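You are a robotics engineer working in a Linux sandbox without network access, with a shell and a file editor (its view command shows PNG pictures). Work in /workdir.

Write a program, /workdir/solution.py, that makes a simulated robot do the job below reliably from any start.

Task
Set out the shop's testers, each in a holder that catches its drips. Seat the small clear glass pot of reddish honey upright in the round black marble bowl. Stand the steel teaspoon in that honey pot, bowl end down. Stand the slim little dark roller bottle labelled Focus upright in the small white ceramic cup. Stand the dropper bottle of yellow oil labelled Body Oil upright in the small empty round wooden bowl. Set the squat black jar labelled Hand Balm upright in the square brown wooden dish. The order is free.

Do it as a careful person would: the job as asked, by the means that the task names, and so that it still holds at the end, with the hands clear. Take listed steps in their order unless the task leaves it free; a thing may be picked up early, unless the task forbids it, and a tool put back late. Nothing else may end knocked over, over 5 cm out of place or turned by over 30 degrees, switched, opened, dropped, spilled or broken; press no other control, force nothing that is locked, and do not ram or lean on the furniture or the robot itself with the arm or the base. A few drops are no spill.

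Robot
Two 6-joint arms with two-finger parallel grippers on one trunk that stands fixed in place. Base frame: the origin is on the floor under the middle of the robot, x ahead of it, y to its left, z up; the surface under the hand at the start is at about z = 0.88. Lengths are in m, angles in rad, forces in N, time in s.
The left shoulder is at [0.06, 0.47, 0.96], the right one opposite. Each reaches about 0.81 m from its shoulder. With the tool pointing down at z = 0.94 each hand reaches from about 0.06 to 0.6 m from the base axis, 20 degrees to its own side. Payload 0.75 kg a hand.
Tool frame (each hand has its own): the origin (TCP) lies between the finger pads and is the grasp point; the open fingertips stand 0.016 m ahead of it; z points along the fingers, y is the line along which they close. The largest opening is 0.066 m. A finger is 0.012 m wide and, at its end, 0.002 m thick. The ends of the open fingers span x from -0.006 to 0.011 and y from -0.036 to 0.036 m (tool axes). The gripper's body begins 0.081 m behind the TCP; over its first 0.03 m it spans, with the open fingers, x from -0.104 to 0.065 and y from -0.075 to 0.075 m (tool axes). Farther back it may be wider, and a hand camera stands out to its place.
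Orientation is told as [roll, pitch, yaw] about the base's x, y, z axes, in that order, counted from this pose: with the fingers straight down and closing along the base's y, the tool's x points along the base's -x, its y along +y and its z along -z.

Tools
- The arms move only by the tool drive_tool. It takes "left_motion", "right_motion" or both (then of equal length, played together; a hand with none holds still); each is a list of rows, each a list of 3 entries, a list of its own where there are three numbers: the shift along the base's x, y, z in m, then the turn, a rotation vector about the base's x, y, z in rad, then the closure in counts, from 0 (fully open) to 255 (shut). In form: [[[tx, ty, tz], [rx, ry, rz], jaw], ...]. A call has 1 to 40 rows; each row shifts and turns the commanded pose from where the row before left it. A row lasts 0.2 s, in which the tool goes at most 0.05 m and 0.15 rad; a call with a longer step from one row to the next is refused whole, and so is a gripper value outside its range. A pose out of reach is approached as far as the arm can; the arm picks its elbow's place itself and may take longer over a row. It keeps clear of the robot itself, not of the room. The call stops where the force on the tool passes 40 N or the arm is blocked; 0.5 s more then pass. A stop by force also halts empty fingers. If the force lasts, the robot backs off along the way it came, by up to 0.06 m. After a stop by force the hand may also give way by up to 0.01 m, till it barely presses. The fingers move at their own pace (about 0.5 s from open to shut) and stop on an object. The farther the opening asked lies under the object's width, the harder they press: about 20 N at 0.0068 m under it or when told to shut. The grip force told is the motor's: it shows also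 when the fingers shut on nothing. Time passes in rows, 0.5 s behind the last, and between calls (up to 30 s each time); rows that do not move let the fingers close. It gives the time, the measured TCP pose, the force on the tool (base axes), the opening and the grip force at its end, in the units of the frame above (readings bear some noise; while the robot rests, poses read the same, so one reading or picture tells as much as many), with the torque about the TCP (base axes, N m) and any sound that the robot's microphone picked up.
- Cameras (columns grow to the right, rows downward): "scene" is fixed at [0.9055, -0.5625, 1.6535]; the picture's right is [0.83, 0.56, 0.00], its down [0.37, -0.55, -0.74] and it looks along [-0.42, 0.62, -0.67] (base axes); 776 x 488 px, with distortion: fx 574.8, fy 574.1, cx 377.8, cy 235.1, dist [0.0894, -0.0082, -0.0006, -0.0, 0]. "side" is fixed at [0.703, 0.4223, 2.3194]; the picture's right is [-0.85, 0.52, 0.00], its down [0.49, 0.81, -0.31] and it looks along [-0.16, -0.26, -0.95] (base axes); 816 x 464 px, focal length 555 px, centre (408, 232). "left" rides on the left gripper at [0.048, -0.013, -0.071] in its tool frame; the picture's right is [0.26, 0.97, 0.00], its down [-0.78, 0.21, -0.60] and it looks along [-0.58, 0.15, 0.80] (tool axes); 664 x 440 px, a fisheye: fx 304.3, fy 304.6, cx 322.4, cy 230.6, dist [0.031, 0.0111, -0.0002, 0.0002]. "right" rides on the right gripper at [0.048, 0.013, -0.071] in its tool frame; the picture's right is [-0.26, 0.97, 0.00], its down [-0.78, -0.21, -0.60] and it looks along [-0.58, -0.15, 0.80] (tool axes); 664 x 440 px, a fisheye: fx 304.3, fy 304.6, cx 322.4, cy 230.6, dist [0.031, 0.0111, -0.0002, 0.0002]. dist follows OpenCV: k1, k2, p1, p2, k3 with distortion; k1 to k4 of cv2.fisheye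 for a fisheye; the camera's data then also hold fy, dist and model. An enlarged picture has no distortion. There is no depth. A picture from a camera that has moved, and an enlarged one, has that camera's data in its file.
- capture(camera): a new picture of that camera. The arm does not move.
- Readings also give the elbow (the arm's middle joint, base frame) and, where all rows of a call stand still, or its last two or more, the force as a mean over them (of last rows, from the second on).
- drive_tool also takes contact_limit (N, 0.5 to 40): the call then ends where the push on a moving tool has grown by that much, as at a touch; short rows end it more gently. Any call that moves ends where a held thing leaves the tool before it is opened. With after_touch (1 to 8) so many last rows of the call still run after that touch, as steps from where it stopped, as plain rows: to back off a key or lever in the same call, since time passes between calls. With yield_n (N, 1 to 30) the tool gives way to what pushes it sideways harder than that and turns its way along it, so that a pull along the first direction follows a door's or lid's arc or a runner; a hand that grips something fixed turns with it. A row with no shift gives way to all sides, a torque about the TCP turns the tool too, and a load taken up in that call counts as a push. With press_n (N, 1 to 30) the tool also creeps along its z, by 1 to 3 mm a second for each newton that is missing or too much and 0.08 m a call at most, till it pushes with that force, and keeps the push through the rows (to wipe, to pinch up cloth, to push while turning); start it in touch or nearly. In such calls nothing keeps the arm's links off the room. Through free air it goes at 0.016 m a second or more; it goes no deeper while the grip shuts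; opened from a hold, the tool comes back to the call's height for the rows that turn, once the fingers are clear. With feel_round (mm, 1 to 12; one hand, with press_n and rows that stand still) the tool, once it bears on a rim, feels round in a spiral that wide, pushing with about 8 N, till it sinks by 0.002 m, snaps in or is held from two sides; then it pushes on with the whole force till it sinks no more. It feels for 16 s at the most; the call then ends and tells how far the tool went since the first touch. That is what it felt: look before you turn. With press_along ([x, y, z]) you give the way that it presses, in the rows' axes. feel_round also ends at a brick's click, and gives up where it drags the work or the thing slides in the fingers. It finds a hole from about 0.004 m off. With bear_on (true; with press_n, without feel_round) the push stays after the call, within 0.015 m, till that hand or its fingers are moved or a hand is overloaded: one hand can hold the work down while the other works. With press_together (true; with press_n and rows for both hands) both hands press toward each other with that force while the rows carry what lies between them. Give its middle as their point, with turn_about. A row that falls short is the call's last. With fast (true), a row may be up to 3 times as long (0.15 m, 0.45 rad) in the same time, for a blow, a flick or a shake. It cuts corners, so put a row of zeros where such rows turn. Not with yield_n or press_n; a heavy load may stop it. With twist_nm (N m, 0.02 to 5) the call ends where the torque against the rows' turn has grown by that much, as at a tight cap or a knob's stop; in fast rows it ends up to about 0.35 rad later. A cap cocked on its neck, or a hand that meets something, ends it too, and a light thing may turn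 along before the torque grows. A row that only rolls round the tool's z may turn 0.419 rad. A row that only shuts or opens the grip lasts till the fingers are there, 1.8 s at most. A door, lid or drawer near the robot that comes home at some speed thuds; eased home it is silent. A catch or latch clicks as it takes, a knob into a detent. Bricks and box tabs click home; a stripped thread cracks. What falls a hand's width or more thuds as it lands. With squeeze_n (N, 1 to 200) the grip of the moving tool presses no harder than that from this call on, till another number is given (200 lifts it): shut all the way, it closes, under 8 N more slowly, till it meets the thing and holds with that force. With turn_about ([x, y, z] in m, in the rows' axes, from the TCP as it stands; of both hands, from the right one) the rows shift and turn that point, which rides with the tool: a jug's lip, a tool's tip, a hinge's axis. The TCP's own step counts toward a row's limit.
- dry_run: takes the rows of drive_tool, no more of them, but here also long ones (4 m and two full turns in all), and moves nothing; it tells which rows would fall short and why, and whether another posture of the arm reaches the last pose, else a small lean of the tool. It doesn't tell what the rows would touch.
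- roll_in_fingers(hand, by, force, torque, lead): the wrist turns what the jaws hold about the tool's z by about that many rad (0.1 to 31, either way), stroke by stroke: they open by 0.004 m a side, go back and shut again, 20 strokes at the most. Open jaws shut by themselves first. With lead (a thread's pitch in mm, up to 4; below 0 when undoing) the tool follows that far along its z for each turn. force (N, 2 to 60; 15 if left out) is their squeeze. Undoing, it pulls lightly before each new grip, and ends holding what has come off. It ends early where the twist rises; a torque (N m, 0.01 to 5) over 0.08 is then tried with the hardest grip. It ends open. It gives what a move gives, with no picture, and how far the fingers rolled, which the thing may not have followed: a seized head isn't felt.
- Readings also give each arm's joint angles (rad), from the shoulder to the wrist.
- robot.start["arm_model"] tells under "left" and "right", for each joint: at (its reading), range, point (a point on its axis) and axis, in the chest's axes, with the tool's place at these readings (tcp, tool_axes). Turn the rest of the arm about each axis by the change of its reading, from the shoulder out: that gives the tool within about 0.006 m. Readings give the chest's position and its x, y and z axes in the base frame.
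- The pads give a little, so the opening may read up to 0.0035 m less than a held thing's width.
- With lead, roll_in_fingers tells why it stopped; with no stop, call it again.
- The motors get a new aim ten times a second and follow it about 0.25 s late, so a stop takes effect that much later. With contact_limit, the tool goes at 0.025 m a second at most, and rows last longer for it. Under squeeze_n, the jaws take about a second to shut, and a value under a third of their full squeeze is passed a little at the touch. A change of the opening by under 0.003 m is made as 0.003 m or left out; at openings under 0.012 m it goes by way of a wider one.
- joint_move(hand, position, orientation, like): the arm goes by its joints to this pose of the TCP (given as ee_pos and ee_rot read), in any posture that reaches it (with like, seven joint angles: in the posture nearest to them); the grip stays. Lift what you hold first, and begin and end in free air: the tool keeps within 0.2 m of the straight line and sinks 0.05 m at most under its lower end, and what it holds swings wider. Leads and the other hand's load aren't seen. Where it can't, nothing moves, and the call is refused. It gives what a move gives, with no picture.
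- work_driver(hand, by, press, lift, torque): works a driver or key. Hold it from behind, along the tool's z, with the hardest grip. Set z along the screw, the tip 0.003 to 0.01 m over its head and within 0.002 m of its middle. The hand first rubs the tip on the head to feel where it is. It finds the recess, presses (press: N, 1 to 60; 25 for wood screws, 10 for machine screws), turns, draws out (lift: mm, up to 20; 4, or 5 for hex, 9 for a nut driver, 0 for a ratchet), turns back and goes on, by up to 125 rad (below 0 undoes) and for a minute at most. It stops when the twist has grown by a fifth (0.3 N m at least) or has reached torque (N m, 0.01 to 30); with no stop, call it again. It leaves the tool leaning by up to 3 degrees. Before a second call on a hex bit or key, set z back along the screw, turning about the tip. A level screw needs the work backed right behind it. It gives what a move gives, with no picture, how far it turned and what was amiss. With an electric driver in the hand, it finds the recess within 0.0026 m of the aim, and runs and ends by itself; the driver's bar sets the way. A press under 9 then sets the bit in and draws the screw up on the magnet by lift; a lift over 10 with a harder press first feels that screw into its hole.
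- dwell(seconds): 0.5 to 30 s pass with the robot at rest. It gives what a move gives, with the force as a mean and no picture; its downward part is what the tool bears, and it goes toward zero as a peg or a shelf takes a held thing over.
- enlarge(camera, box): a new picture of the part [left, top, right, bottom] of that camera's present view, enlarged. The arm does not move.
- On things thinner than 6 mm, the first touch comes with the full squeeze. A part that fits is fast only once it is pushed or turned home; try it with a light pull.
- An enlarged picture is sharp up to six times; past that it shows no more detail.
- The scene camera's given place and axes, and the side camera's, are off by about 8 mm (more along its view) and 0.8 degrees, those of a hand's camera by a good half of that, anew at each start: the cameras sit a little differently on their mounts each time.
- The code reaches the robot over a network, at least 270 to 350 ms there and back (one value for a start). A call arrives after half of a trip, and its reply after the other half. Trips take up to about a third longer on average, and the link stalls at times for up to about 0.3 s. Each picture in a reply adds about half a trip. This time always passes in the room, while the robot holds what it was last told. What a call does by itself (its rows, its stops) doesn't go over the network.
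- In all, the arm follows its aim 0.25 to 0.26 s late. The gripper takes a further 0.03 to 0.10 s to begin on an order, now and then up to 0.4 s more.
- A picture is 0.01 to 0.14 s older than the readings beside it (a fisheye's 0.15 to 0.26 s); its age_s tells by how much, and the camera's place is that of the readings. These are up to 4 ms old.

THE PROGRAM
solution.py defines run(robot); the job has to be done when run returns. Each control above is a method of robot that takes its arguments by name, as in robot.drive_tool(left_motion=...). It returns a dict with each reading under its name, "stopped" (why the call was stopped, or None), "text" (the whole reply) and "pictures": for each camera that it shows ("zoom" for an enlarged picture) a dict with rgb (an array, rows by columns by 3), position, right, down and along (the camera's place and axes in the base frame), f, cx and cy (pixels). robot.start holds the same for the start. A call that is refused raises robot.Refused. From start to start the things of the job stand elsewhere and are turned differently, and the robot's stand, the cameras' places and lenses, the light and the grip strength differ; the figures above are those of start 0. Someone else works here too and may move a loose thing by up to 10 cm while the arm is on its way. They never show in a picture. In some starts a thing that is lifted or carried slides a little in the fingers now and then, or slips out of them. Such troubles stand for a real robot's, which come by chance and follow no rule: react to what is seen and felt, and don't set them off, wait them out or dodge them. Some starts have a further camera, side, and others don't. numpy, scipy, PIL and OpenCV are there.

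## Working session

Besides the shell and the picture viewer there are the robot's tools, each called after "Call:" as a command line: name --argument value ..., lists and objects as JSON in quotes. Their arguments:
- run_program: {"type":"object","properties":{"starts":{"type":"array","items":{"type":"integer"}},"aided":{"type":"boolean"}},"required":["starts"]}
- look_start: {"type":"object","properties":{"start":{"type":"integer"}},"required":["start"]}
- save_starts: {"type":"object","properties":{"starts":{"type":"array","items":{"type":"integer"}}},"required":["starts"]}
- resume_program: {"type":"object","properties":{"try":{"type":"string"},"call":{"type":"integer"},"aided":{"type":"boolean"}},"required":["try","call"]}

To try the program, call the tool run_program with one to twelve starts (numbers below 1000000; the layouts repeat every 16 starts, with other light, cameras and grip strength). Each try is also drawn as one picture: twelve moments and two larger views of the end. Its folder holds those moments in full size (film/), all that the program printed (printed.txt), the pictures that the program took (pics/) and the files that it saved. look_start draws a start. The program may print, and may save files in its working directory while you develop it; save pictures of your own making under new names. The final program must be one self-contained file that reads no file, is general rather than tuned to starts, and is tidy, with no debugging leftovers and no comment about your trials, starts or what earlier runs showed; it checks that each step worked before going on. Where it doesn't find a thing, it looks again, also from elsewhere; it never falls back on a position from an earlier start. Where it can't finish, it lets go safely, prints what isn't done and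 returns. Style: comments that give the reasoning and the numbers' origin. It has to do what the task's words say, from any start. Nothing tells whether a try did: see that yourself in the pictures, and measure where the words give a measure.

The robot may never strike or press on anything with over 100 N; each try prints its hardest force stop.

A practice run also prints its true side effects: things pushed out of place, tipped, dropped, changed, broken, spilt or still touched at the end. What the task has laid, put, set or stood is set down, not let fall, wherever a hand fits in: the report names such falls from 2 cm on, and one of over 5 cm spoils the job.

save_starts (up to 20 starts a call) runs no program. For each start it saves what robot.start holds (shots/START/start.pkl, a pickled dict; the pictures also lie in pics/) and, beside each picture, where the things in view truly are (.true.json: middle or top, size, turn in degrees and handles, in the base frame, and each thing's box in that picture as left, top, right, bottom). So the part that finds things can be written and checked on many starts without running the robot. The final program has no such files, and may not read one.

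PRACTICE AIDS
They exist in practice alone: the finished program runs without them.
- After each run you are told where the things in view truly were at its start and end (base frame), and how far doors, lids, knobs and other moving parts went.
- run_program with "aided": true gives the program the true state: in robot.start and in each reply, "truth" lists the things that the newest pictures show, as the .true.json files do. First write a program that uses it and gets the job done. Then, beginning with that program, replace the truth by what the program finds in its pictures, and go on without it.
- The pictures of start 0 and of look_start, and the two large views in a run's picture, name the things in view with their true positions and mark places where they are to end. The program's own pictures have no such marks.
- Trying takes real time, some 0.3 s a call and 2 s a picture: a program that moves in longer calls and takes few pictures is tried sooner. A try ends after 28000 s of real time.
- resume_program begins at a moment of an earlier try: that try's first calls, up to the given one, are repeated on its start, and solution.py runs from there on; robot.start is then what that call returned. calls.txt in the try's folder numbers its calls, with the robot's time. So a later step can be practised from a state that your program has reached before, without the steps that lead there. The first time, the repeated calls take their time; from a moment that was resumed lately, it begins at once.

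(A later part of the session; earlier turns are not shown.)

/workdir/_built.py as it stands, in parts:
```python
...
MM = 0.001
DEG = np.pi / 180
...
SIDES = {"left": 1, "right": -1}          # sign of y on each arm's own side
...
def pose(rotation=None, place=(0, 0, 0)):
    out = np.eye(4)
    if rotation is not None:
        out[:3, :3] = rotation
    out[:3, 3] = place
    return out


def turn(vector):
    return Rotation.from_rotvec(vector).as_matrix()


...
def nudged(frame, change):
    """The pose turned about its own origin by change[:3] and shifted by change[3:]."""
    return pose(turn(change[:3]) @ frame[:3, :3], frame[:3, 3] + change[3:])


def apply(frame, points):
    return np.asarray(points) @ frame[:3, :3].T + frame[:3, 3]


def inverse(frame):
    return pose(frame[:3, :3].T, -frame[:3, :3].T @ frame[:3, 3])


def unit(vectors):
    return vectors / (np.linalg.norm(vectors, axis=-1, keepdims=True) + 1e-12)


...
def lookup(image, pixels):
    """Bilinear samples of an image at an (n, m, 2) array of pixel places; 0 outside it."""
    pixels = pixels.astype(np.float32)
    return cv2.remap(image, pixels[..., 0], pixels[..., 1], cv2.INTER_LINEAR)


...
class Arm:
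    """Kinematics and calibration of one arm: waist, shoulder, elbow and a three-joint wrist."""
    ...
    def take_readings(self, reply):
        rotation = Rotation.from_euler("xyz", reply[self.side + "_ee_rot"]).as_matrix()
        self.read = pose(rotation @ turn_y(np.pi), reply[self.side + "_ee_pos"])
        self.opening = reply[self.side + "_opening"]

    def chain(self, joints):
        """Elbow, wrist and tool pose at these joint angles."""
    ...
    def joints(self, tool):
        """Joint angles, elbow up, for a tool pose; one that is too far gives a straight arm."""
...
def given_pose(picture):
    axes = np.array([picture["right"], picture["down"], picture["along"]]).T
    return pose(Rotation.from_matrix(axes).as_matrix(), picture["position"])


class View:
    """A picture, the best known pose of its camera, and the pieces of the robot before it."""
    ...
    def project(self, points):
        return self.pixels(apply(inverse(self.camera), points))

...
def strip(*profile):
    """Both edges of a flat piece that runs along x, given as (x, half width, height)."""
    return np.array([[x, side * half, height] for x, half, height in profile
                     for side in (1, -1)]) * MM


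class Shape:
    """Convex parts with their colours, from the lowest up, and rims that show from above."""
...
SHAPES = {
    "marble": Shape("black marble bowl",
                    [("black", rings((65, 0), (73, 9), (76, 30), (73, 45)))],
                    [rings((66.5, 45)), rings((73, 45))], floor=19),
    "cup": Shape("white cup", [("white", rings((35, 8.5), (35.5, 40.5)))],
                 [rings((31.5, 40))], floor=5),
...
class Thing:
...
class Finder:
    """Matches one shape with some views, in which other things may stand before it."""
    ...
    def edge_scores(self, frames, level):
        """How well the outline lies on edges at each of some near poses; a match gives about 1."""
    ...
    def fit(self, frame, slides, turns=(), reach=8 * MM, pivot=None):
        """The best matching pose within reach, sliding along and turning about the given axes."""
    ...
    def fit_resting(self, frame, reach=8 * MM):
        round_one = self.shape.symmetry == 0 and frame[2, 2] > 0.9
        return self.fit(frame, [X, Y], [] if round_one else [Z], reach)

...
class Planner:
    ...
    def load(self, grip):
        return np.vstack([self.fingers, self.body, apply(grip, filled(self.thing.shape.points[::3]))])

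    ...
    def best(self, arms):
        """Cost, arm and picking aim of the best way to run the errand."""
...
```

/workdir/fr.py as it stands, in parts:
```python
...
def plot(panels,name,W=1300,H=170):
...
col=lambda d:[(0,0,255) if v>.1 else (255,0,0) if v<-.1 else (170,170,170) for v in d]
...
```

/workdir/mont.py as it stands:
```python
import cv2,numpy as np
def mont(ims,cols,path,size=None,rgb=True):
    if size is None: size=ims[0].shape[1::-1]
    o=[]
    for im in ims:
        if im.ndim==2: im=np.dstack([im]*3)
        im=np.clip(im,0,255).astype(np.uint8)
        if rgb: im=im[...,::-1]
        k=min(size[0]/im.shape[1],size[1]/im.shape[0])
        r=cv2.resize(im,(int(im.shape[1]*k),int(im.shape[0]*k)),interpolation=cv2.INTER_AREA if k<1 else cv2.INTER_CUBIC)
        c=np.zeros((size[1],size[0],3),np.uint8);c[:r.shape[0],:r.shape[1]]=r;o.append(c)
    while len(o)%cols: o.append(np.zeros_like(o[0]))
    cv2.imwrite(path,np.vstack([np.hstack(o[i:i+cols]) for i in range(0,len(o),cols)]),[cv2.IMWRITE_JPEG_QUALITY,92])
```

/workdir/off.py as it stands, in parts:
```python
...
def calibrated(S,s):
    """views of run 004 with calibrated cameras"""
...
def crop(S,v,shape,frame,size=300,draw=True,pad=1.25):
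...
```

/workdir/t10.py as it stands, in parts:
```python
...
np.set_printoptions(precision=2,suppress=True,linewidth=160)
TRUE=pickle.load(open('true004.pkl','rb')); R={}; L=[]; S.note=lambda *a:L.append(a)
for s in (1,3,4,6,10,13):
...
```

View /workdir/v/fr.png

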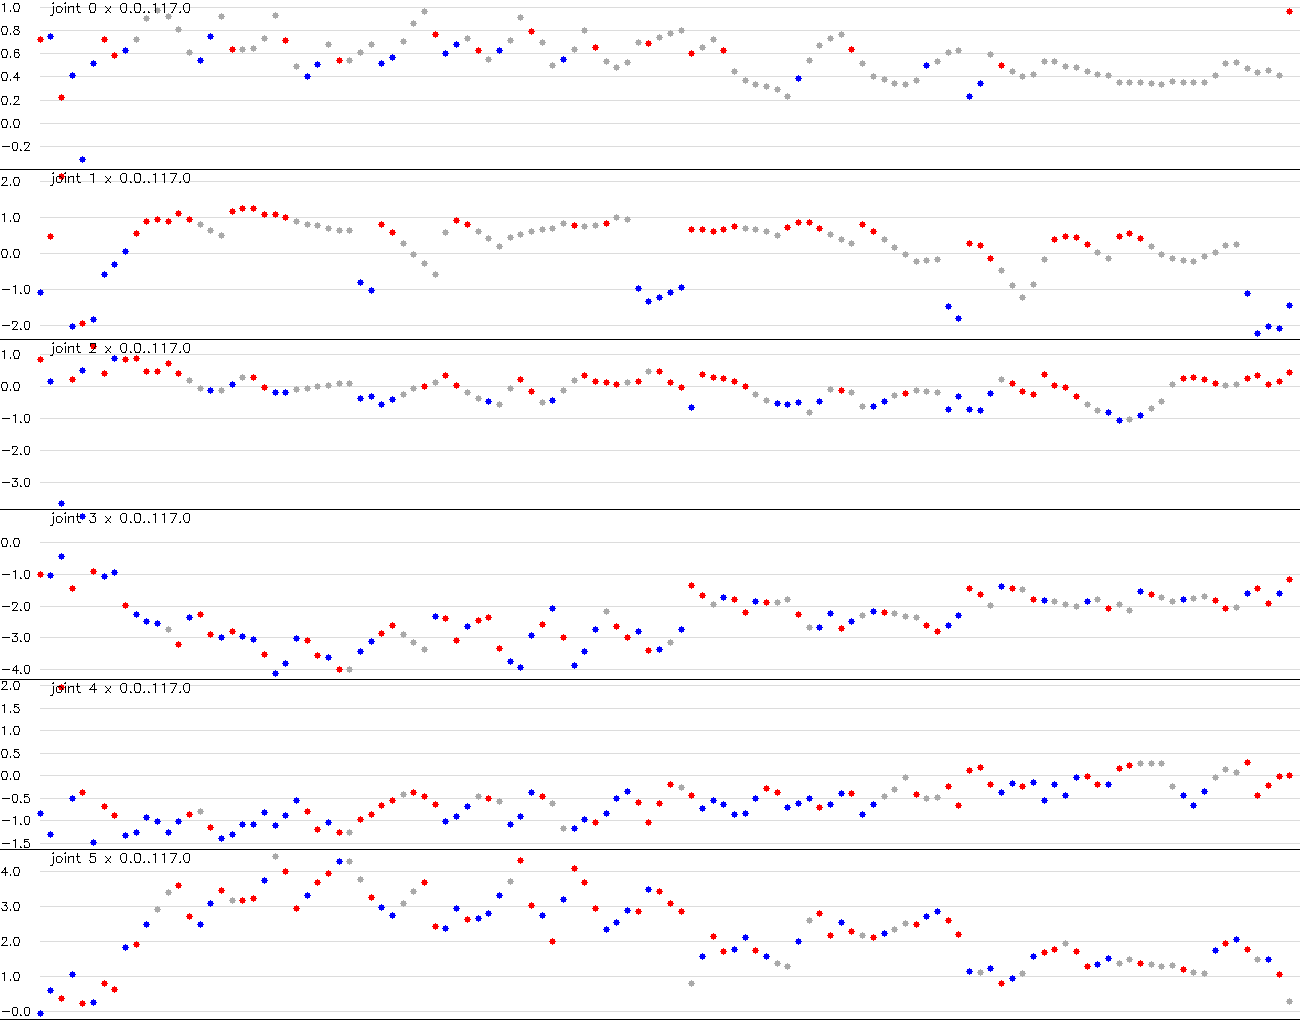

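```bash
cd /workdir; cat > fr2.py <<'E'
from fr import *
np.set_printoptions(precision=2,suppress=True,linewidth=160)
def data(run,side):
    start,calls,notes=pickle.load(open(f'runs/{run}/log.pkl','rb'))
    a=Arm(side,start); C0=a.read.copy(); Rs=np.eye(3); sh0=np.zeros(3); R=[]; q0=a.joints(a.read)
    for i,(n,k,r) in enumerate(calls):
        if n!='drive_tool' or side+'_motion' not in k: continue
        for sh,sp,j in k[side+'_motion']: Rs=turn(sp)@Rs; sh0=sh0+sh
        a.take_readings(r); q=a.joints(a.read); J=[]
        for j in range(6):
            T=a.chain(q+1e-5*np.eye(6)[j])[2]; J.append(np.r_[T[:3,3]-a.read[:3,3],Rotation.from_matrix(T[:3,:3]@a.read[:3,:3].T).as_rotvec()]/1e-5)
        tau=np.array(J)@np.r_[r[side+'_force'],r[side+'_ft_torque']]
        R.append(dict(i=i+1,Rs=Rs,sh=sh0,q=q,dq=q-q0,tau=tau,n=len(k[side+'_motion']),rad=np.linalg.norm(a.read[:2,3]-a.shoulder[:2]),jaw=k[side+'_motion'][-1][2])); q0=q
    return a,C0,R
if __name__=='__main__':
  PP=[]
  for run in sys.argv[1:]:
    for side in SIDES:
        a,C0,R=data(run,side)
        def leads(x):
            C=nudged(C0,x); return np.array([a.joints(pose(r['Rs']@C[:3,:3],C[:3,3]+r['sh']))-r['q'] for r in R])/DEG
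        tau=np.array([r['tau'] for r in R]); dq=np.array([r['dq'] for r in R])/DEG; rad=np.array([r['rad'] for r in R])
        f=least_squares(lambda x:(leads(x[:6])+tau*x[6:12]-x[12:18]-rad[:,None]*x[18:]*[0,1,1,0,0,0]).ravel(),np.zeros(24),loss='soft_l1',f_scale=.1)
        L=leads(f.x[:6]); print(run,side,'off',f.x[:3]/DEG,f.x[3:6]/MM,'deg/Nm',f.x[6:12],'res',f.fun.reshape(-1,6).std(0))
        short=np.array([r['n']<8 for r in R])
        for nm,sg in (('+',1),('-',-1)):
            print('  ',nm,*[f'{np.median(L[short&(sg*dq[:,j]>.15),j]):6.2f}({np.std(L[short&(sg*dq[:,j]>.15),j]):.2f})' for j in range(6)])
        PP.append((L,dq,rad,tau))
  L,dq,rad,tau=PP[-1]
  plot([(range(len(L)),L[:,j],col(dq[:,j]),f'joint {j}') for j in range(6)],'v/fr.png',H=130)
E
python fr2.py 005_start2 005_start0
```

```text
005_start2 left off [-1.05 -0.43 -0.1 ] [-0.64  2.52 10.62] deg/Nm [ 0.18  0.15  0.1  -0.58 -0.01 -0.07] res [0.17 0.6  0.23 0.28 0.27 0.33]
   +  -0.05(0.11)  -0.54(0.16)   0.19(0.22)   0.12(0.29)   0.30(0.24)   0.01(0.33)
   -  -0.10(0.07)  -2.42(0.75)  -0.60(0.24)   0.09(0.26)  -0.03(0.27)   0.02(0.32)
005_start2 right off [ 0.44 -0.72  0.66] [-0.62 -1.64  8.26] deg/Nm [ 0.03  0.19  0.11  0.09 -0.    0.52] res [0.18 0.69 0.56 0.34 0.39 0.43]
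   +  -0.07(0.17)  -0.46(0.26)   0.17(0.47)  -0.40(0.37)   0.33(0.24)  -0.13(0.40)
   -  -0.22(0.16)  -2.33(0.68)  -0.71(0.39)  -0.42(0.33)  -0.04(0.27)  -0.27(0.47)
005_start0 left off [-1.05 -0.67 -3.26] [-1.15  3.51  8.82] deg/Nm [ 0.08  0.29  0.09 -0.1   0.01  1.31] res [0.17 0.68 0.24 0.26 0.31 0.34]
   +   0.02(0.14)  -0.50(0.18)   0.01(0.23)  -0.05(0.28)   0.10(0.26)   3.25(0.26)
   -  -0.22(0.10)  -2.84(0.71)  -0.60(0.25)  -0.04(0.20)  -0.12(0.28)   3.35(0.34)
005_start0 right off [ 0.89 -0.39  2.81] [-1.1  -2.75  5.64] deg/Nm [ 0.17  0.14  0.11 -0.08 -0.03  0.78] res [0.13 0.67 0.2  0.33 0.27 0.42]
   +  -0.10(0.10)  -0.30(0.16)   0.52(0.24)  -0.02(0.30)  -0.14(0.23)  -3.02(0.43)
   -  -0.24(0.06)  -2.26(0.57)  -0.12(0.19)   0.01(0.33)  -0.38(0.19)  -3.15(0.32)
```

View /workdir/v/fr.png

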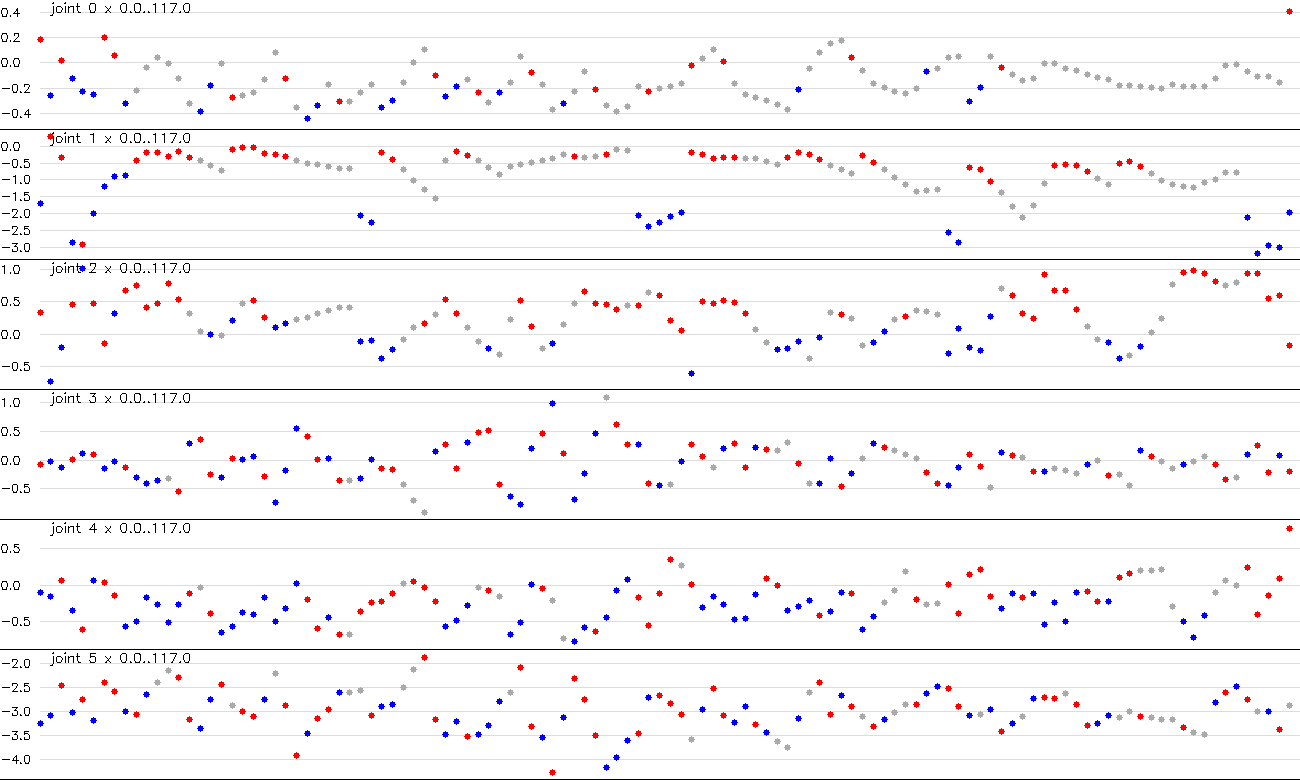

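```bash
cd /workdir; cat > fr3.py <<'E'
from fr import *
np.set_printoptions(precision=4,suppress=True,linewidth=180)
start,calls,notes=pickle.load(open(f'runs/005_start0/log.pkl','rb'))
a=Arm('left',start)
for i in list(range(38,46))+list(range(93,101)):
    n,k,r=calls[i]
    if n=='drive_tool':
        a.take_readings(r); q=np.array(r['left_joint angles'])[[0,1,3,4,5,6]]
        print(i,r['left_ee_pos'],r['left_ee_rot'],q,((a.joints(a.read)-q)/DEG).round(2))
    elif n=='capture':
        T=given_pose(r['pictures']['left'])@inverse(a.given_mount); print(i,'cap',T[:3,3],((a.joints(T)-q)/DEG).round(2),r['pictures']['left']['position'],r['pictures']['left']['right'])
print(calls[99][2]['text'])
E
python fr3.py
```

```text
38 [0.2783, 0.1052, 0.9673] [0.052, -0.503, -0.721] [ 1.147  0.01   1.96  -0.365  0.761  0.653] [-131.49    0.07    0.08   41.92   -0.13  -74.97]
39 [0.2773, 0.1055, 0.967] [0.054, -0.499, -0.722] [ 1.15   0.012  1.96  -0.365  0.766  0.653] [-131.79   -0.04    0.06   41.88   -0.12  -74.99]
40 [0.2763, 0.1042, 0.9671] [0.047, -0.499, -0.723] [ 1.15   0.012  1.96  -0.358  0.761  0.649] [-131.81   -0.03    0.02   40.98   -0.06  -74.36]
41 [0.2759, 0.1041, 0.9669] [0.047, -0.498, -0.726] [ 1.15   0.012  1.96  -0.354  0.761  0.644] [-131.82   -0.03    0.04   40.63   -0.09  -73.84]
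42 [0.2765, 0.1047, 0.9671] [0.049, -0.499, -0.717] [ 1.152  0.012  1.96  -0.363  0.764  0.658] [-132.     -0.01   -0.     41.62   -0.03  -75.5 ]
45 cap [0.2765 0.1049 0.9667] [-131.97   -0.03    0.11   41.61   -0.17  -75.45] [0.2091 0.142  1.0055] [ 0.4496  0.8895 -0.0814]
93 [0.483, 0.0577, 0.9519] [0.026, -0.454, -0.82] [ 0.775  0.552  1.196 -0.009  0.941 -0.035] [-88.8   -0.08   0.16   0.95  -0.19   4.07]
94 [0.4838, 0.0567, 0.9508] [0.026, -0.457, -0.818] [ 0.775  0.555  1.196 -0.009  0.934 -0.035] [-88.83  -0.04   0.05   1.03  -0.07   3.89]
95 [0.4836, 0.0569, 0.9485] [0.026, -0.457, -0.82] [ 0.775  0.555  1.203 -0.009  0.927 -0.035] [-88.81  -0.01   0.05   0.96  -0.1    4.05]
96 [0.483, 0.0575, 0.9458] [0.026, -0.456, -0.82] [ 0.775  0.555  1.211 -0.009  0.92  -0.035] [-88.81  -0.04   0.16   0.96  -0.17   4.05]
97 [0.4829, 0.0576, 0.9457] [0.026, -0.454, -0.819] [ 0.775  0.555  1.211 -0.009  0.92  -0.035] [-88.82   0.     0.07   1.01  -0.01   3.96]
98 [0.4833, 0.0572, 0.9455] [0.026, -0.457, -0.819] [ 0.775  0.555  1.213 -0.009  0.916 -0.035] [-88.82   0.03  -0.     1.    -0.03   3.96]
99 [0.4834, 0.0567, 0.9455] [0.026, -0.461, -0.819] [ 0.775  0.555  1.213 -0.009  0.913 -0.035] [-88.85  -0.02   0.15   1.    -0.19   3.93]
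100 [0.483, 0.0564, 0.9451] [0.026, -0.459, -0.819] [ 0.777  0.555  1.215 -0.009  0.913 -0.033] [-89.02   0.05  -0.04   1.04  -0.06   3.74]
t: 193.6
left_ee_pos: [0.4834, 0.0567, 0.9455]
left_ee_rot: [0.026, -0.461, -0.819]
left_force: [0.5, -0.4, 5.0]
left_ft_torque: [0.09, 0.1, 0.0]
left_opening: 0.0584
left_finger_force: 19.4
left_joint angles: [0.775, 0.555, 0.0, 1.213, -0.009, 0.913, -0.035]
left_elbow: [0.2091, 0.3239, 1.183]
right_ee_pos: [0.1175, -0.1981, 1.1201]
right_ee_rot: [-0.018, -0.005, 1.366]
right_force: [-0.4, 0.7, -0.2]
right_ft_torque: [0.0, 0.01, 0.02]
right_opening: 0.066
right_finger_force: 0.0
right_joint angles: [1.375, -0.255, 0.0, 1.642, -0.017, 1.751, 0.005]
right_elbow: [0.057, -0.488, 1.265]
left joints allow a turn about the tool's z of: [2.967, -2.967]
chest position: [-0.0, -0.0, 0.9601]
chest axes: [[1.0, 0.0, 0.0001], [0.0, 1.0, 0.0], [-0.0001, 0.0, 1.0]]
```

```bash
cd /workdir; python lg.py 005_start0 gripped,'in hand',plan,searched 120 500; python lg.py 005_start0 drive,sink,follow 235 270 | grep -v 'follow.* 1.00 '
```

```text
144 gripped jar 0.0458
149 in hand jar 45.8 q0.75 [-0.5  0.  -1. ] 0.0
153 in hand jar 45.8 q0.84 [-0.  -0.   0.3] -0.0
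161 in hand jar 45.8 q0.80 [-0.3  0.   0.3] 0.0
170 in hand jar 45.8 q0.90 [0.3 0.  0. ] 0.6
189 plan roller 4.1 right (array([329.4, -73.5, 915. ]), array([55.8, 30. ]))
226 gripped roller 0.018
231 in hand roller 18.0 q0.88 [ 0.5 -0.   0.8] -0.5
231 searched spoon 1.01 [359.1  71.5 880. ]
235 in hand roller 18.0 q0.74 [-1.9  0.  -1.1] 1.2
243 in hand roller 18.0 q0.74 [1.3 0.  1.8] 0.2
254 in hand roller 18.0 q0.72 [ 0.3  0.  -0.3] -1.4
273 plan dropper 3.5 left (array([342.3, 176.6, 926. ]), array([-46.1,  30. ]))
311 gripped dropper 0.0402
316 in hand dropper 40.2 q0.75 [-1.1  0.  -0. ] -1.4
320 in hand dropper 40.2 q0.79 [ 0.3 -0.   0. ] 0.4
328 in hand dropper 40.2 q0.84 [-0.8  0.  -0.3] 2.2
339 in hand dropper 40.2 q0.89 [-0.  0.  0.] 0.2
354 plan spoon 9.7 left (array([360.3,  52.8, 887.5]), array([-85.3,   5. ]))
389 gripped spoon 0.0068
395 in hand spoon 6.8 q0.77 [-1.5 -0.  -1.3] -4.3
400 in hand spoon 6.8 q0.18 [11.9  0.   8.4] 6.2
408 in hand spoon 6.8 q0.32 [-10.    0.   -7.5] -3.4
421 in hand spoon 6.8 q0.39 [-1.2  0.   1.1] 0.3
421 searched pot 0.00 False
439 searched pot 0.00 False
235 follow cup 0.93 1.10 [0. 0. 0.]
236 drv r 2 [506. -93. 986.] err [ 1.   0.  -1.1] [-0.2 -0.1] F [-15. -13.  -4.]
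237 drv r 2 [506. -93. 986.] err [ 1.6 -0.5 -0.7] [-0.2 -0.2] F [-9. -7. -2.]
238 drv r 2 [506. -93. 986.] err [ 1.6  0.2 -0.7] [-0.2 -0.1] F [6. 4. 6.]
239 drv r 2 [506. -93. 986.] err [-0.1  0.8 -4.6] [ 0.2 -0.3] F [9. 8. 4.]
240 drv r 2 [506. -93. 986.] err [-1.2 -0.2 -5.3] [ 0.2 -0.7] F [-0.  0. -4.]
243 follow cup 0.91 1.06 [0. 0. 0.]
244 drv r 3 [504. -93. 969.] err [0.  0.1 2.8] [0.2 0.4] F [10. 10.  4.]
245 drv r 3 [505. -93. 955.] err [ 1.6 -0.3 10.5] [-0.1  0.9] F [4. 2. 6.]
246 drv r 4 [506. -93. 942.] err [-0.1 -0.2  4. ] [-0.   0.6] F [2. 1. 6.]
247 drv r 4 [506. -93. 929.] err [-0.9 -0.2  0. ] [ 0.1 -0.2] F [3. 1. 7.]
248 drv r 2 [506. -93. 929.] err [-0.2  0.2 -1.7] [-0.2  0.1] F [-1. -2.  3.]
249 drv r 2 [506. -93. 929.] err [-1.  -0.8 -3.6] [-0.3 -0.4] F [-9. -8. -0.]
250 drv r 2 [506. -93. 929.] err [-1.2 -0.9 -3.7] [ 0.1 -0.6] F [-10.  -8.  -1.]
251 drv r 2 [506. -93. 929.] err [-0.7  0.4 -2.1] [ 0.1 -0.2] F [-7. -5. -1.]
254 follow cup 0.73 0.74 [0. 0. 0.]
255 drv r 2 [506. -92. 925.] err [0.2 1.  5.3] [0.1 0.7] F [-16. -13.  -2.]
256 drv r 2 [506. -92. 925.] err [-0.   0.6  1.2] [0.1 0.2] F [-15. -12.  -2.]
257 drv r 2 [506. -92. 925.] err [ 1.5 -0.8 -0.5] [0.1 0. ] F [-13. -12.  -2.]
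258 drv r 2 [506. -92. 925.] err [ 0.5  0.9 -0.6] [-0.1  0. ] F [-11.  -8.  -2.]
259 drv r 2 [506. -92. 925.] err [ 0.5  0.9 -0.7] [-0.1  0. ] F [-2. -2.  2.]
260 drv r 2 [506. -92. 922.] err [0.6 0.4 1.4] [-0.1 -0.1] F [4. 4. 4.]
260 sink 4.7 1.4
261 drv r 2 [506. -92. 922.] err [0.1 0.1 0.2] [-0.1 -0.1] F [5. 4. 5.]
261 sink 2.9 1.6
262 drv r 2 [506. -92. 920.] err [-0.4 -0.5 -0.4] [-0.1 -0.2] F [5. 5. 4.]
262 sink 0.5 1.2
263 drv r 2 [506. -92. 918.] err [0.8 0.4 1.8] [-0.   0.4] F [4. 3. 5.]
263 sink 0.3 3.0
264 drv r 2 [506. -92. 917.] err [0.6 0.1 0.7] [0.5 0.3] F [1. 2. 5.]
264 sink -1.0 3.7
265 drv r 2 [506. -92. 916.] err [ 0.5 -0.1  1.9] [0.  0.3] F [-6. -5.  2.]
265 sink -1.1 5.6
267 drv r 3 [502. -97. 929.] err [  0.8   0.2 -12.2] [-0.1 -1. ] F [15. 12.  1.]
268 drv r 5 [ 498. -100.  940.] err [ -1.4  -1.3 -11.3] [-0.1 -1.7] F [16. 14. -2.]
269 drv r 4 [ 493. -104.  951.] err [-0.7  1.1  0.4] [-0.1  0.1] F [16. 14. -0.]
270 drv r 3 [ 489. -108.  962.] err [1.3 0.7 0.6] [-0.2  0.2] F [14. 11. -2.]
```

```bash
cd /workdir; python lg.py 005_start2 drive,sink,follow,gripped,'in hand' 60 112 | grep -v 'follow.* 1.00 .* \[' | tail -32; cat > sh.py <<'E'
from off import *
S=load(); globals().update({k:v for k,v in S.__dict__.items() if k[0]!='_'})
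def looks(run):
    start,calls,notes=pickle.load(open(f'runs/{run}/log.pkl','rb')); out=[]
    for k,n in enumerate(notes):
        if n[1]=='look': out.append((n[0],n[2],n[3],[m for m in notes[k+1:] if m[0]==n[0]]))
    return out
def views(L): return [View(p,c,r) for p,c,r in L[1]]
def things(frames):
    T={}
    for n,f in frames.items(): T[n]=Thing(n); T[n].frame=f
    return T
if __name__=='__main__':
    # run name call...
    LL=looks(sys.argv[1]); name=sys.argv[2]; ims=[]
    for c in sys.argv[3:]:
        L=min(LL,key=lambda L:abs(L[0]-int(c))); f=L[2][name]
        for m in L[3]:
            if m[1]=='in hand' and m[2]==name: f=m[7]
        row=[crop(S,v,SHAPES[name],f,size=300) for v in views(L)]
        ims.append(np.hstack((row+[np.zeros_like(row[0])]*3)[:3]))
    cv2.imwrite('v/sh.png',np.vstack(ims)[...,::-1])
E
python sh.py 005_start0 spoon 395 400 421
```

```text
81 in hand pot 57.8 q0.33 [ 0.8 -0.   0.8] -0.0
81 follow marble 0.79 1.18 [0.3 0.3 0. ]
82 drv r 3 [479.  12. 977.] err [0.9 1.6 6.2] [0.1 0.4] F [ 9. 13.  3.]
83 drv r 4 [479.  12. 963.] err [-0.5 -0.4 -1.6] [-0.1  0.2] F [13. 16.  3.]
84 drv r 3 [479.  13. 949.] err [ 0.3 -0.5  8.2] [-0.3  0.6] F [ 9. 10.  4.]
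85 drv r 3 [479.  13. 949.] err [-0.4 -1.1  5.2] [0.1 0.4] F [-8. -9. -3.]
86 drv r 2 [479.  13. 949.] err [-0.1 -0.1  2.8] [-0.1  0.5] F [1. 1. 4.]
87 drv r 2 [479.  13. 949.] err [-1.  -0.2 -3.5] [-0.1 -0.3] F [-11. -13.  -3.]
88 drv r 2 [479.  13. 949.] err [-1.6 -1.  -4. ] [ 0.1 -0.7] F [-18. -20.  -7.]
91 in hand pot 57.5 q0.35 [-0.  -0.  -0.3] -0.0
91 follow marble 0.71 1.12 [0.  0.3 0. ]
92 drv r 2 [479.  13. 944.] err [ 0.4 -0.5  0.7] [ 0.4 -0.3] F [-14. -17.  -4.]
93 drv r 2 [479.  13. 944.] err [2.8 1.2 2.3] [-0.1  0.5] F [ 1. -1.  3.]
94 drv r 2 [479.  13. 944.] err [ 0.4  0.5 -1.7] [-0.1  0. ] F [8. 8. 3.]
95 drv r 2 [479.  13. 944.] err [-0.3  0.7 -2.9] [-0.1 -0.1] F [5. 6. 1.]
96 drv r 2 [479.  13. 944.] err [-1.2 -0.3 -3.7] [-0.1 -0.5] F [-3. -3. -4.]
97 drv r 2 [479.  13. 939.] err [ 0.5 -0.1  1.4] [-0.1 -0.1] F [10. 13.  3.]
97 sink 1.6 1.4
98 drv r 2 [479.  13. 938.] err [ 0.4  0.6 -0.5] [0.3 0.4] F [11. 14.  3.]
98 sink -0.9 0.8
99 drv r 2 [479.  13. 935.] err [0.7 0.5 1.9] [-0.1  0.4] F [10. 13.  4.]
99 sink -1.0 2.8
100 drv r 2 [479.  13. 935.] err [0.4 0.3 2. ] [-0.   0.3] F [ 0. -0.  0.]
100 sink -1.0 4.8
101 drv r 2 [479.  13. 935.] err [0.2 0.1 2. ] [-0.1  0.2] F [2. 3. 0.]
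101 sink -1.0 6.7
103 drv r 3 [474.   7. 946.] err [  1.2   1.6 -13.8] [-0.  -1.2] F [16. 21. -1.]
104 drv r 5 [469.   1. 957.] err [-0.8  0.7 -0.6] [-0.1  0. ] F [16. 21.  2.]
105 drv r 3 [464.  -4. 967.] err [0.  0.9 1.8] [0.1 0.2] F [14. 18.  0.]
106 drv r 3 [460.  -9. 977.] err [-0.2  0.4  2.1] [0.  0.3] F [16. 20.  1.]
109 follow marble 0.95 1.12 [ 0.  -0.3  0. ]
111 drv r 22 [ 296. -245. 1025.] err [ 1.5 -0.2 20.2] [0.3 1.6] F [ 8. 10.  6.]
```

View /workdir/v/sh.png

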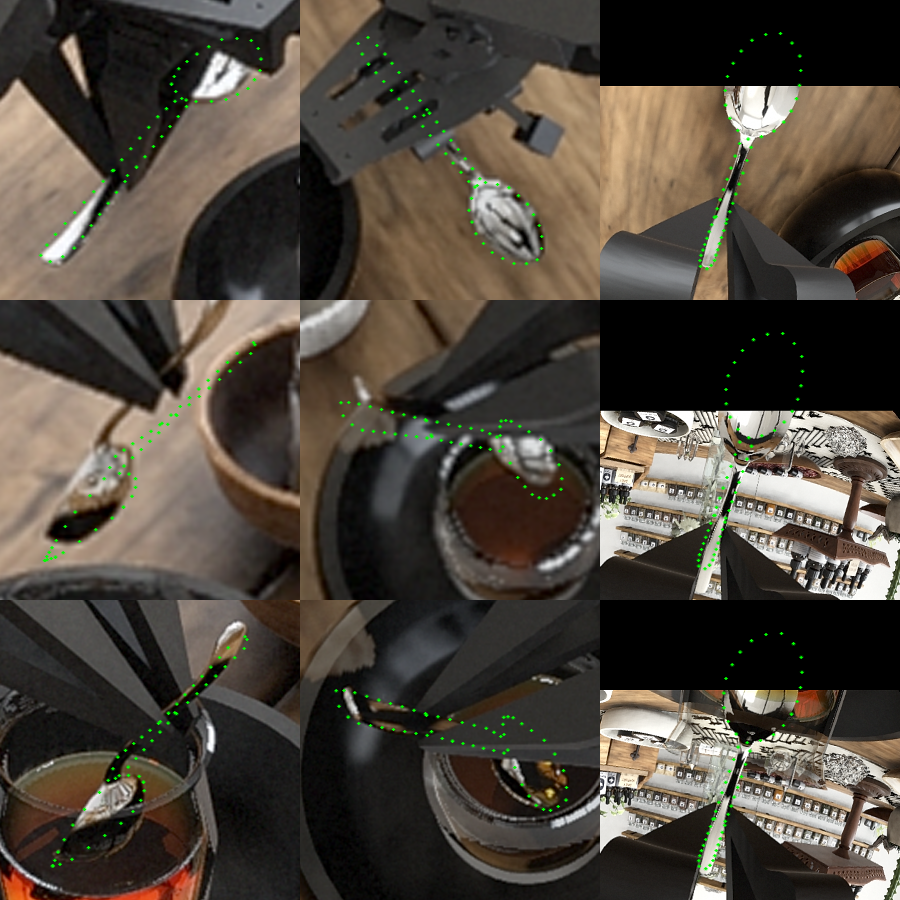

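```bash
cd /workdir; cat > sp.py <<'E'
from sh import *
np.set_printoptions(precision=1,suppress=True,linewidth=180)
# rectify views onto the spoon's own xz plane (side) and xy plane (top), with the grip as taken
def rect(v,f,plane,k=5):
    xs=np.arange(-85,85,1/k); ys=np.arange(25,-15,-1/k) if plane=='xz' else np.arange(20,-20,-1/k)
    G=np.stack(np.meshgrid(xs,ys),-1)
    P=np.dstack([G[...,0],0*G[...,0],G[...,1]]) if plane=='xz' else np.dstack([G[...,0],G[...,1],0*G[...,0]+10])
    im=lookup((255*(v.rgb/255.)**.7).astype(np.uint8),v.project(apply(f,P*MM)))
    for x in range(-80,81,10): cv2.line(im,(int((x+85)*k),0),(int((x+85)*k),6 if x else 20),(0,255,0))
    for y in range(-10,21,10):
        r=int((ys[0]-y)*k)
        for x in range(-80,81,10): cv2.circle(im,(int((x+85)*k),r),1,(0,255,0) if y else (255,0,0),-1)
    d=unit(apply(inverse(f),v.camera[:3,3])); cv2.putText(im,str(d.round(2).tolist()),(5,190),0,.5,(255,255,0))
    return im
ims=[]
for run in ('005_start0','005_start2'):
    start,calls,notes=pickle.load(open(f'runs/{run}/log.pkl','rb'))
    g=[n[0] for n in notes if n[1]=='gripped' and n[2]=='spoon'][0]
    LL=looks(run); before=[L for L in LL if L[0]<g][-1]; after=[L for L in LL if L[0]>g]
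    first=after[0]; grip=inverse(first[1][-1][1])@[m for m in first[3] if m[1]=='in hand'][0][7]
    for L in after[2:3]:
        f=L[1][-1][1]@grip
        for v in views(L)[:-1]: ims.append(rect(v,f,'xz'))
    LB=[L for L in LL if L[0]<g][-3]
    ims.append(rect(views(LB)[0],LB[2]['spoon'],'xy'))
cv2.imwrite('v/sh.png',np.vstack(ims)[...,::-1])
E
python sp.py
```

```text
(no output)
```

View /workdir/v/sh.png

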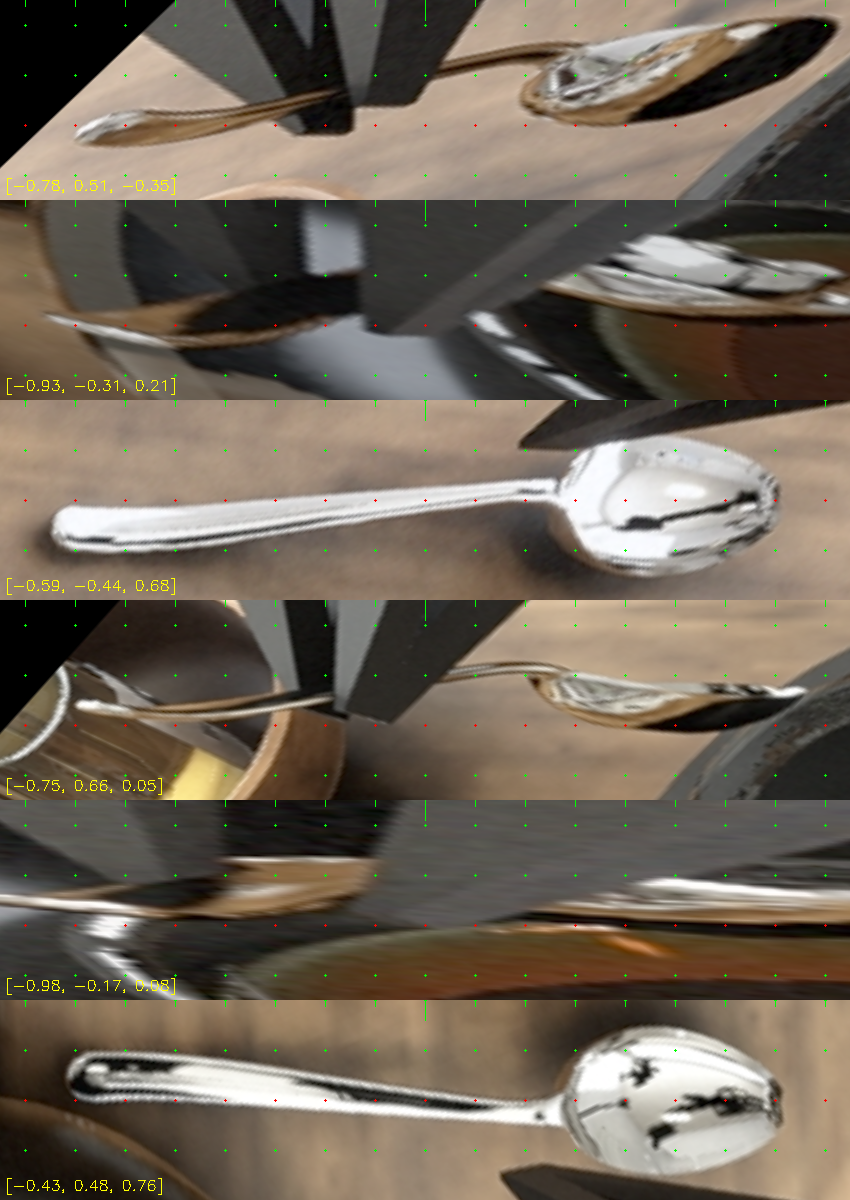

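```bash
cd /workdir; cat > sp2.py <<'E'
from sh import *
np.set_printoptions(precision=1,suppress=True,linewidth=180)
H=np.array([(-70,3,2.5),(-65,4.7,2),(-48,4.7,1.2),(-18,3.5,4.8),(16,2.3,12),(27,2.5,10.6),(32,11,10),(44,15,9),(56,13.5,8.5),(66,9,8.5),(71,2,8.7),(34,5,3.5),(47,6,1),(60,5,2)],float)
def shape(H): return Shape('s',[('grey',strip(*H[0:3])),('grey',strip(*H[2:4])),('grey',strip(*H[3:5])),('grey',strip(*H[4:6])),('grey',strip(*H[5:]))],symmetry=2*np.pi)
sets=[]
for run in ('005_start0','005_start2'):
    start,calls,notes=pickle.load(open(f'runs/{run}/log.pkl','rb'))
    g=[n[0] for n in notes if n[1]=='gripped' and n[2]=='spoon'][0]
    LL=looks(run); B=[L for L in LL if L[0]<g]; after=[L for L in LL if L[0]>g]
    sets.append([sum([views(L) for L in B[-4:-1]],[]),B[-1][2]['spoon'],None])
    first=after[0]; grip=inverse(first[1][-1][1])@[m for m in first[3] if m[1]=='in hand'][0][7]
    L=after[2]; sets.append([views(L),L[1][-1][1]@grip,1])
for s in (1,3,4,6,10,13):
    V,arms=calibrated(S,s); sets.append([[v for v in V if v.tag!='wide'],pickle.load(open('true004.pkl','rb'))[s,'spoon'],None])
def refit(sh):
    for e in sets:
        F=Finder(sh,e[0],[]); e[1]=F.fit_resting(e[1],2*MM) if e[2] is None else F.fit(e[1],[e[1][:3,0],e[1][:3,2]],[e[1][:3,1]],2*MM)
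def scores(sh): return np.array([Finder(sh,e[0],[]).edge_scores(e[1][None],1)[0] for e in sets])
refit(SHAPES['spoon']); print('old',scores(SHAPES['spoon'])*100)
for it,st in enumerate((1,.5,.5)):
    refit(shape(H)); best=scores(shape(H)); print(best*100); best=best.sum()
    for i in range(len(H)):
        for j in (1,2,0):
            if j==0 and i not in (0,5,6,9,10): continue
            for d in (st,-st):
                G=H.copy(); G[i,j]+=d; v=scores(shape(G)).sum()
                if v>best+.01: H,best=G,v; break
print(H.tolist())
E
python sp2.py
```

```text
old [110.1  47.3  99.9  43.3 124.5 115.9 111.3 121.2 118.5 114. ]
[101.9  59.7  86.3  49.  113.9 101.5  89.8 107.2 101.9 101.5]
[112.8  66.2  92.4  53.5 120.8 105.9  97.4 118.8 114.7 111.7]
[114.1  64.9  94.8  55.1 122.  105.4 101.3 118.7 112.8 113.8]
[[-69.0, 3.0, 3.5], [-65.0, 4.7, 2.0], [-48.0, 4.7, 1.2], [-18.0, 3.5, 6.8], [16.0, 2.3, 13.0], [26.0, 3.5, 11.1], [33.0, 11.0, 10.0], [44.0, 15.0, 9.0], [56.0, 13.5, 8.5], [66.0, 9.0, 9.5], [71.0, 3.0, 9.7], [34.0, 5.0, 4.0], [47.0, 6.5, 1.0], [60.0, 6.0, 2.0]]
```

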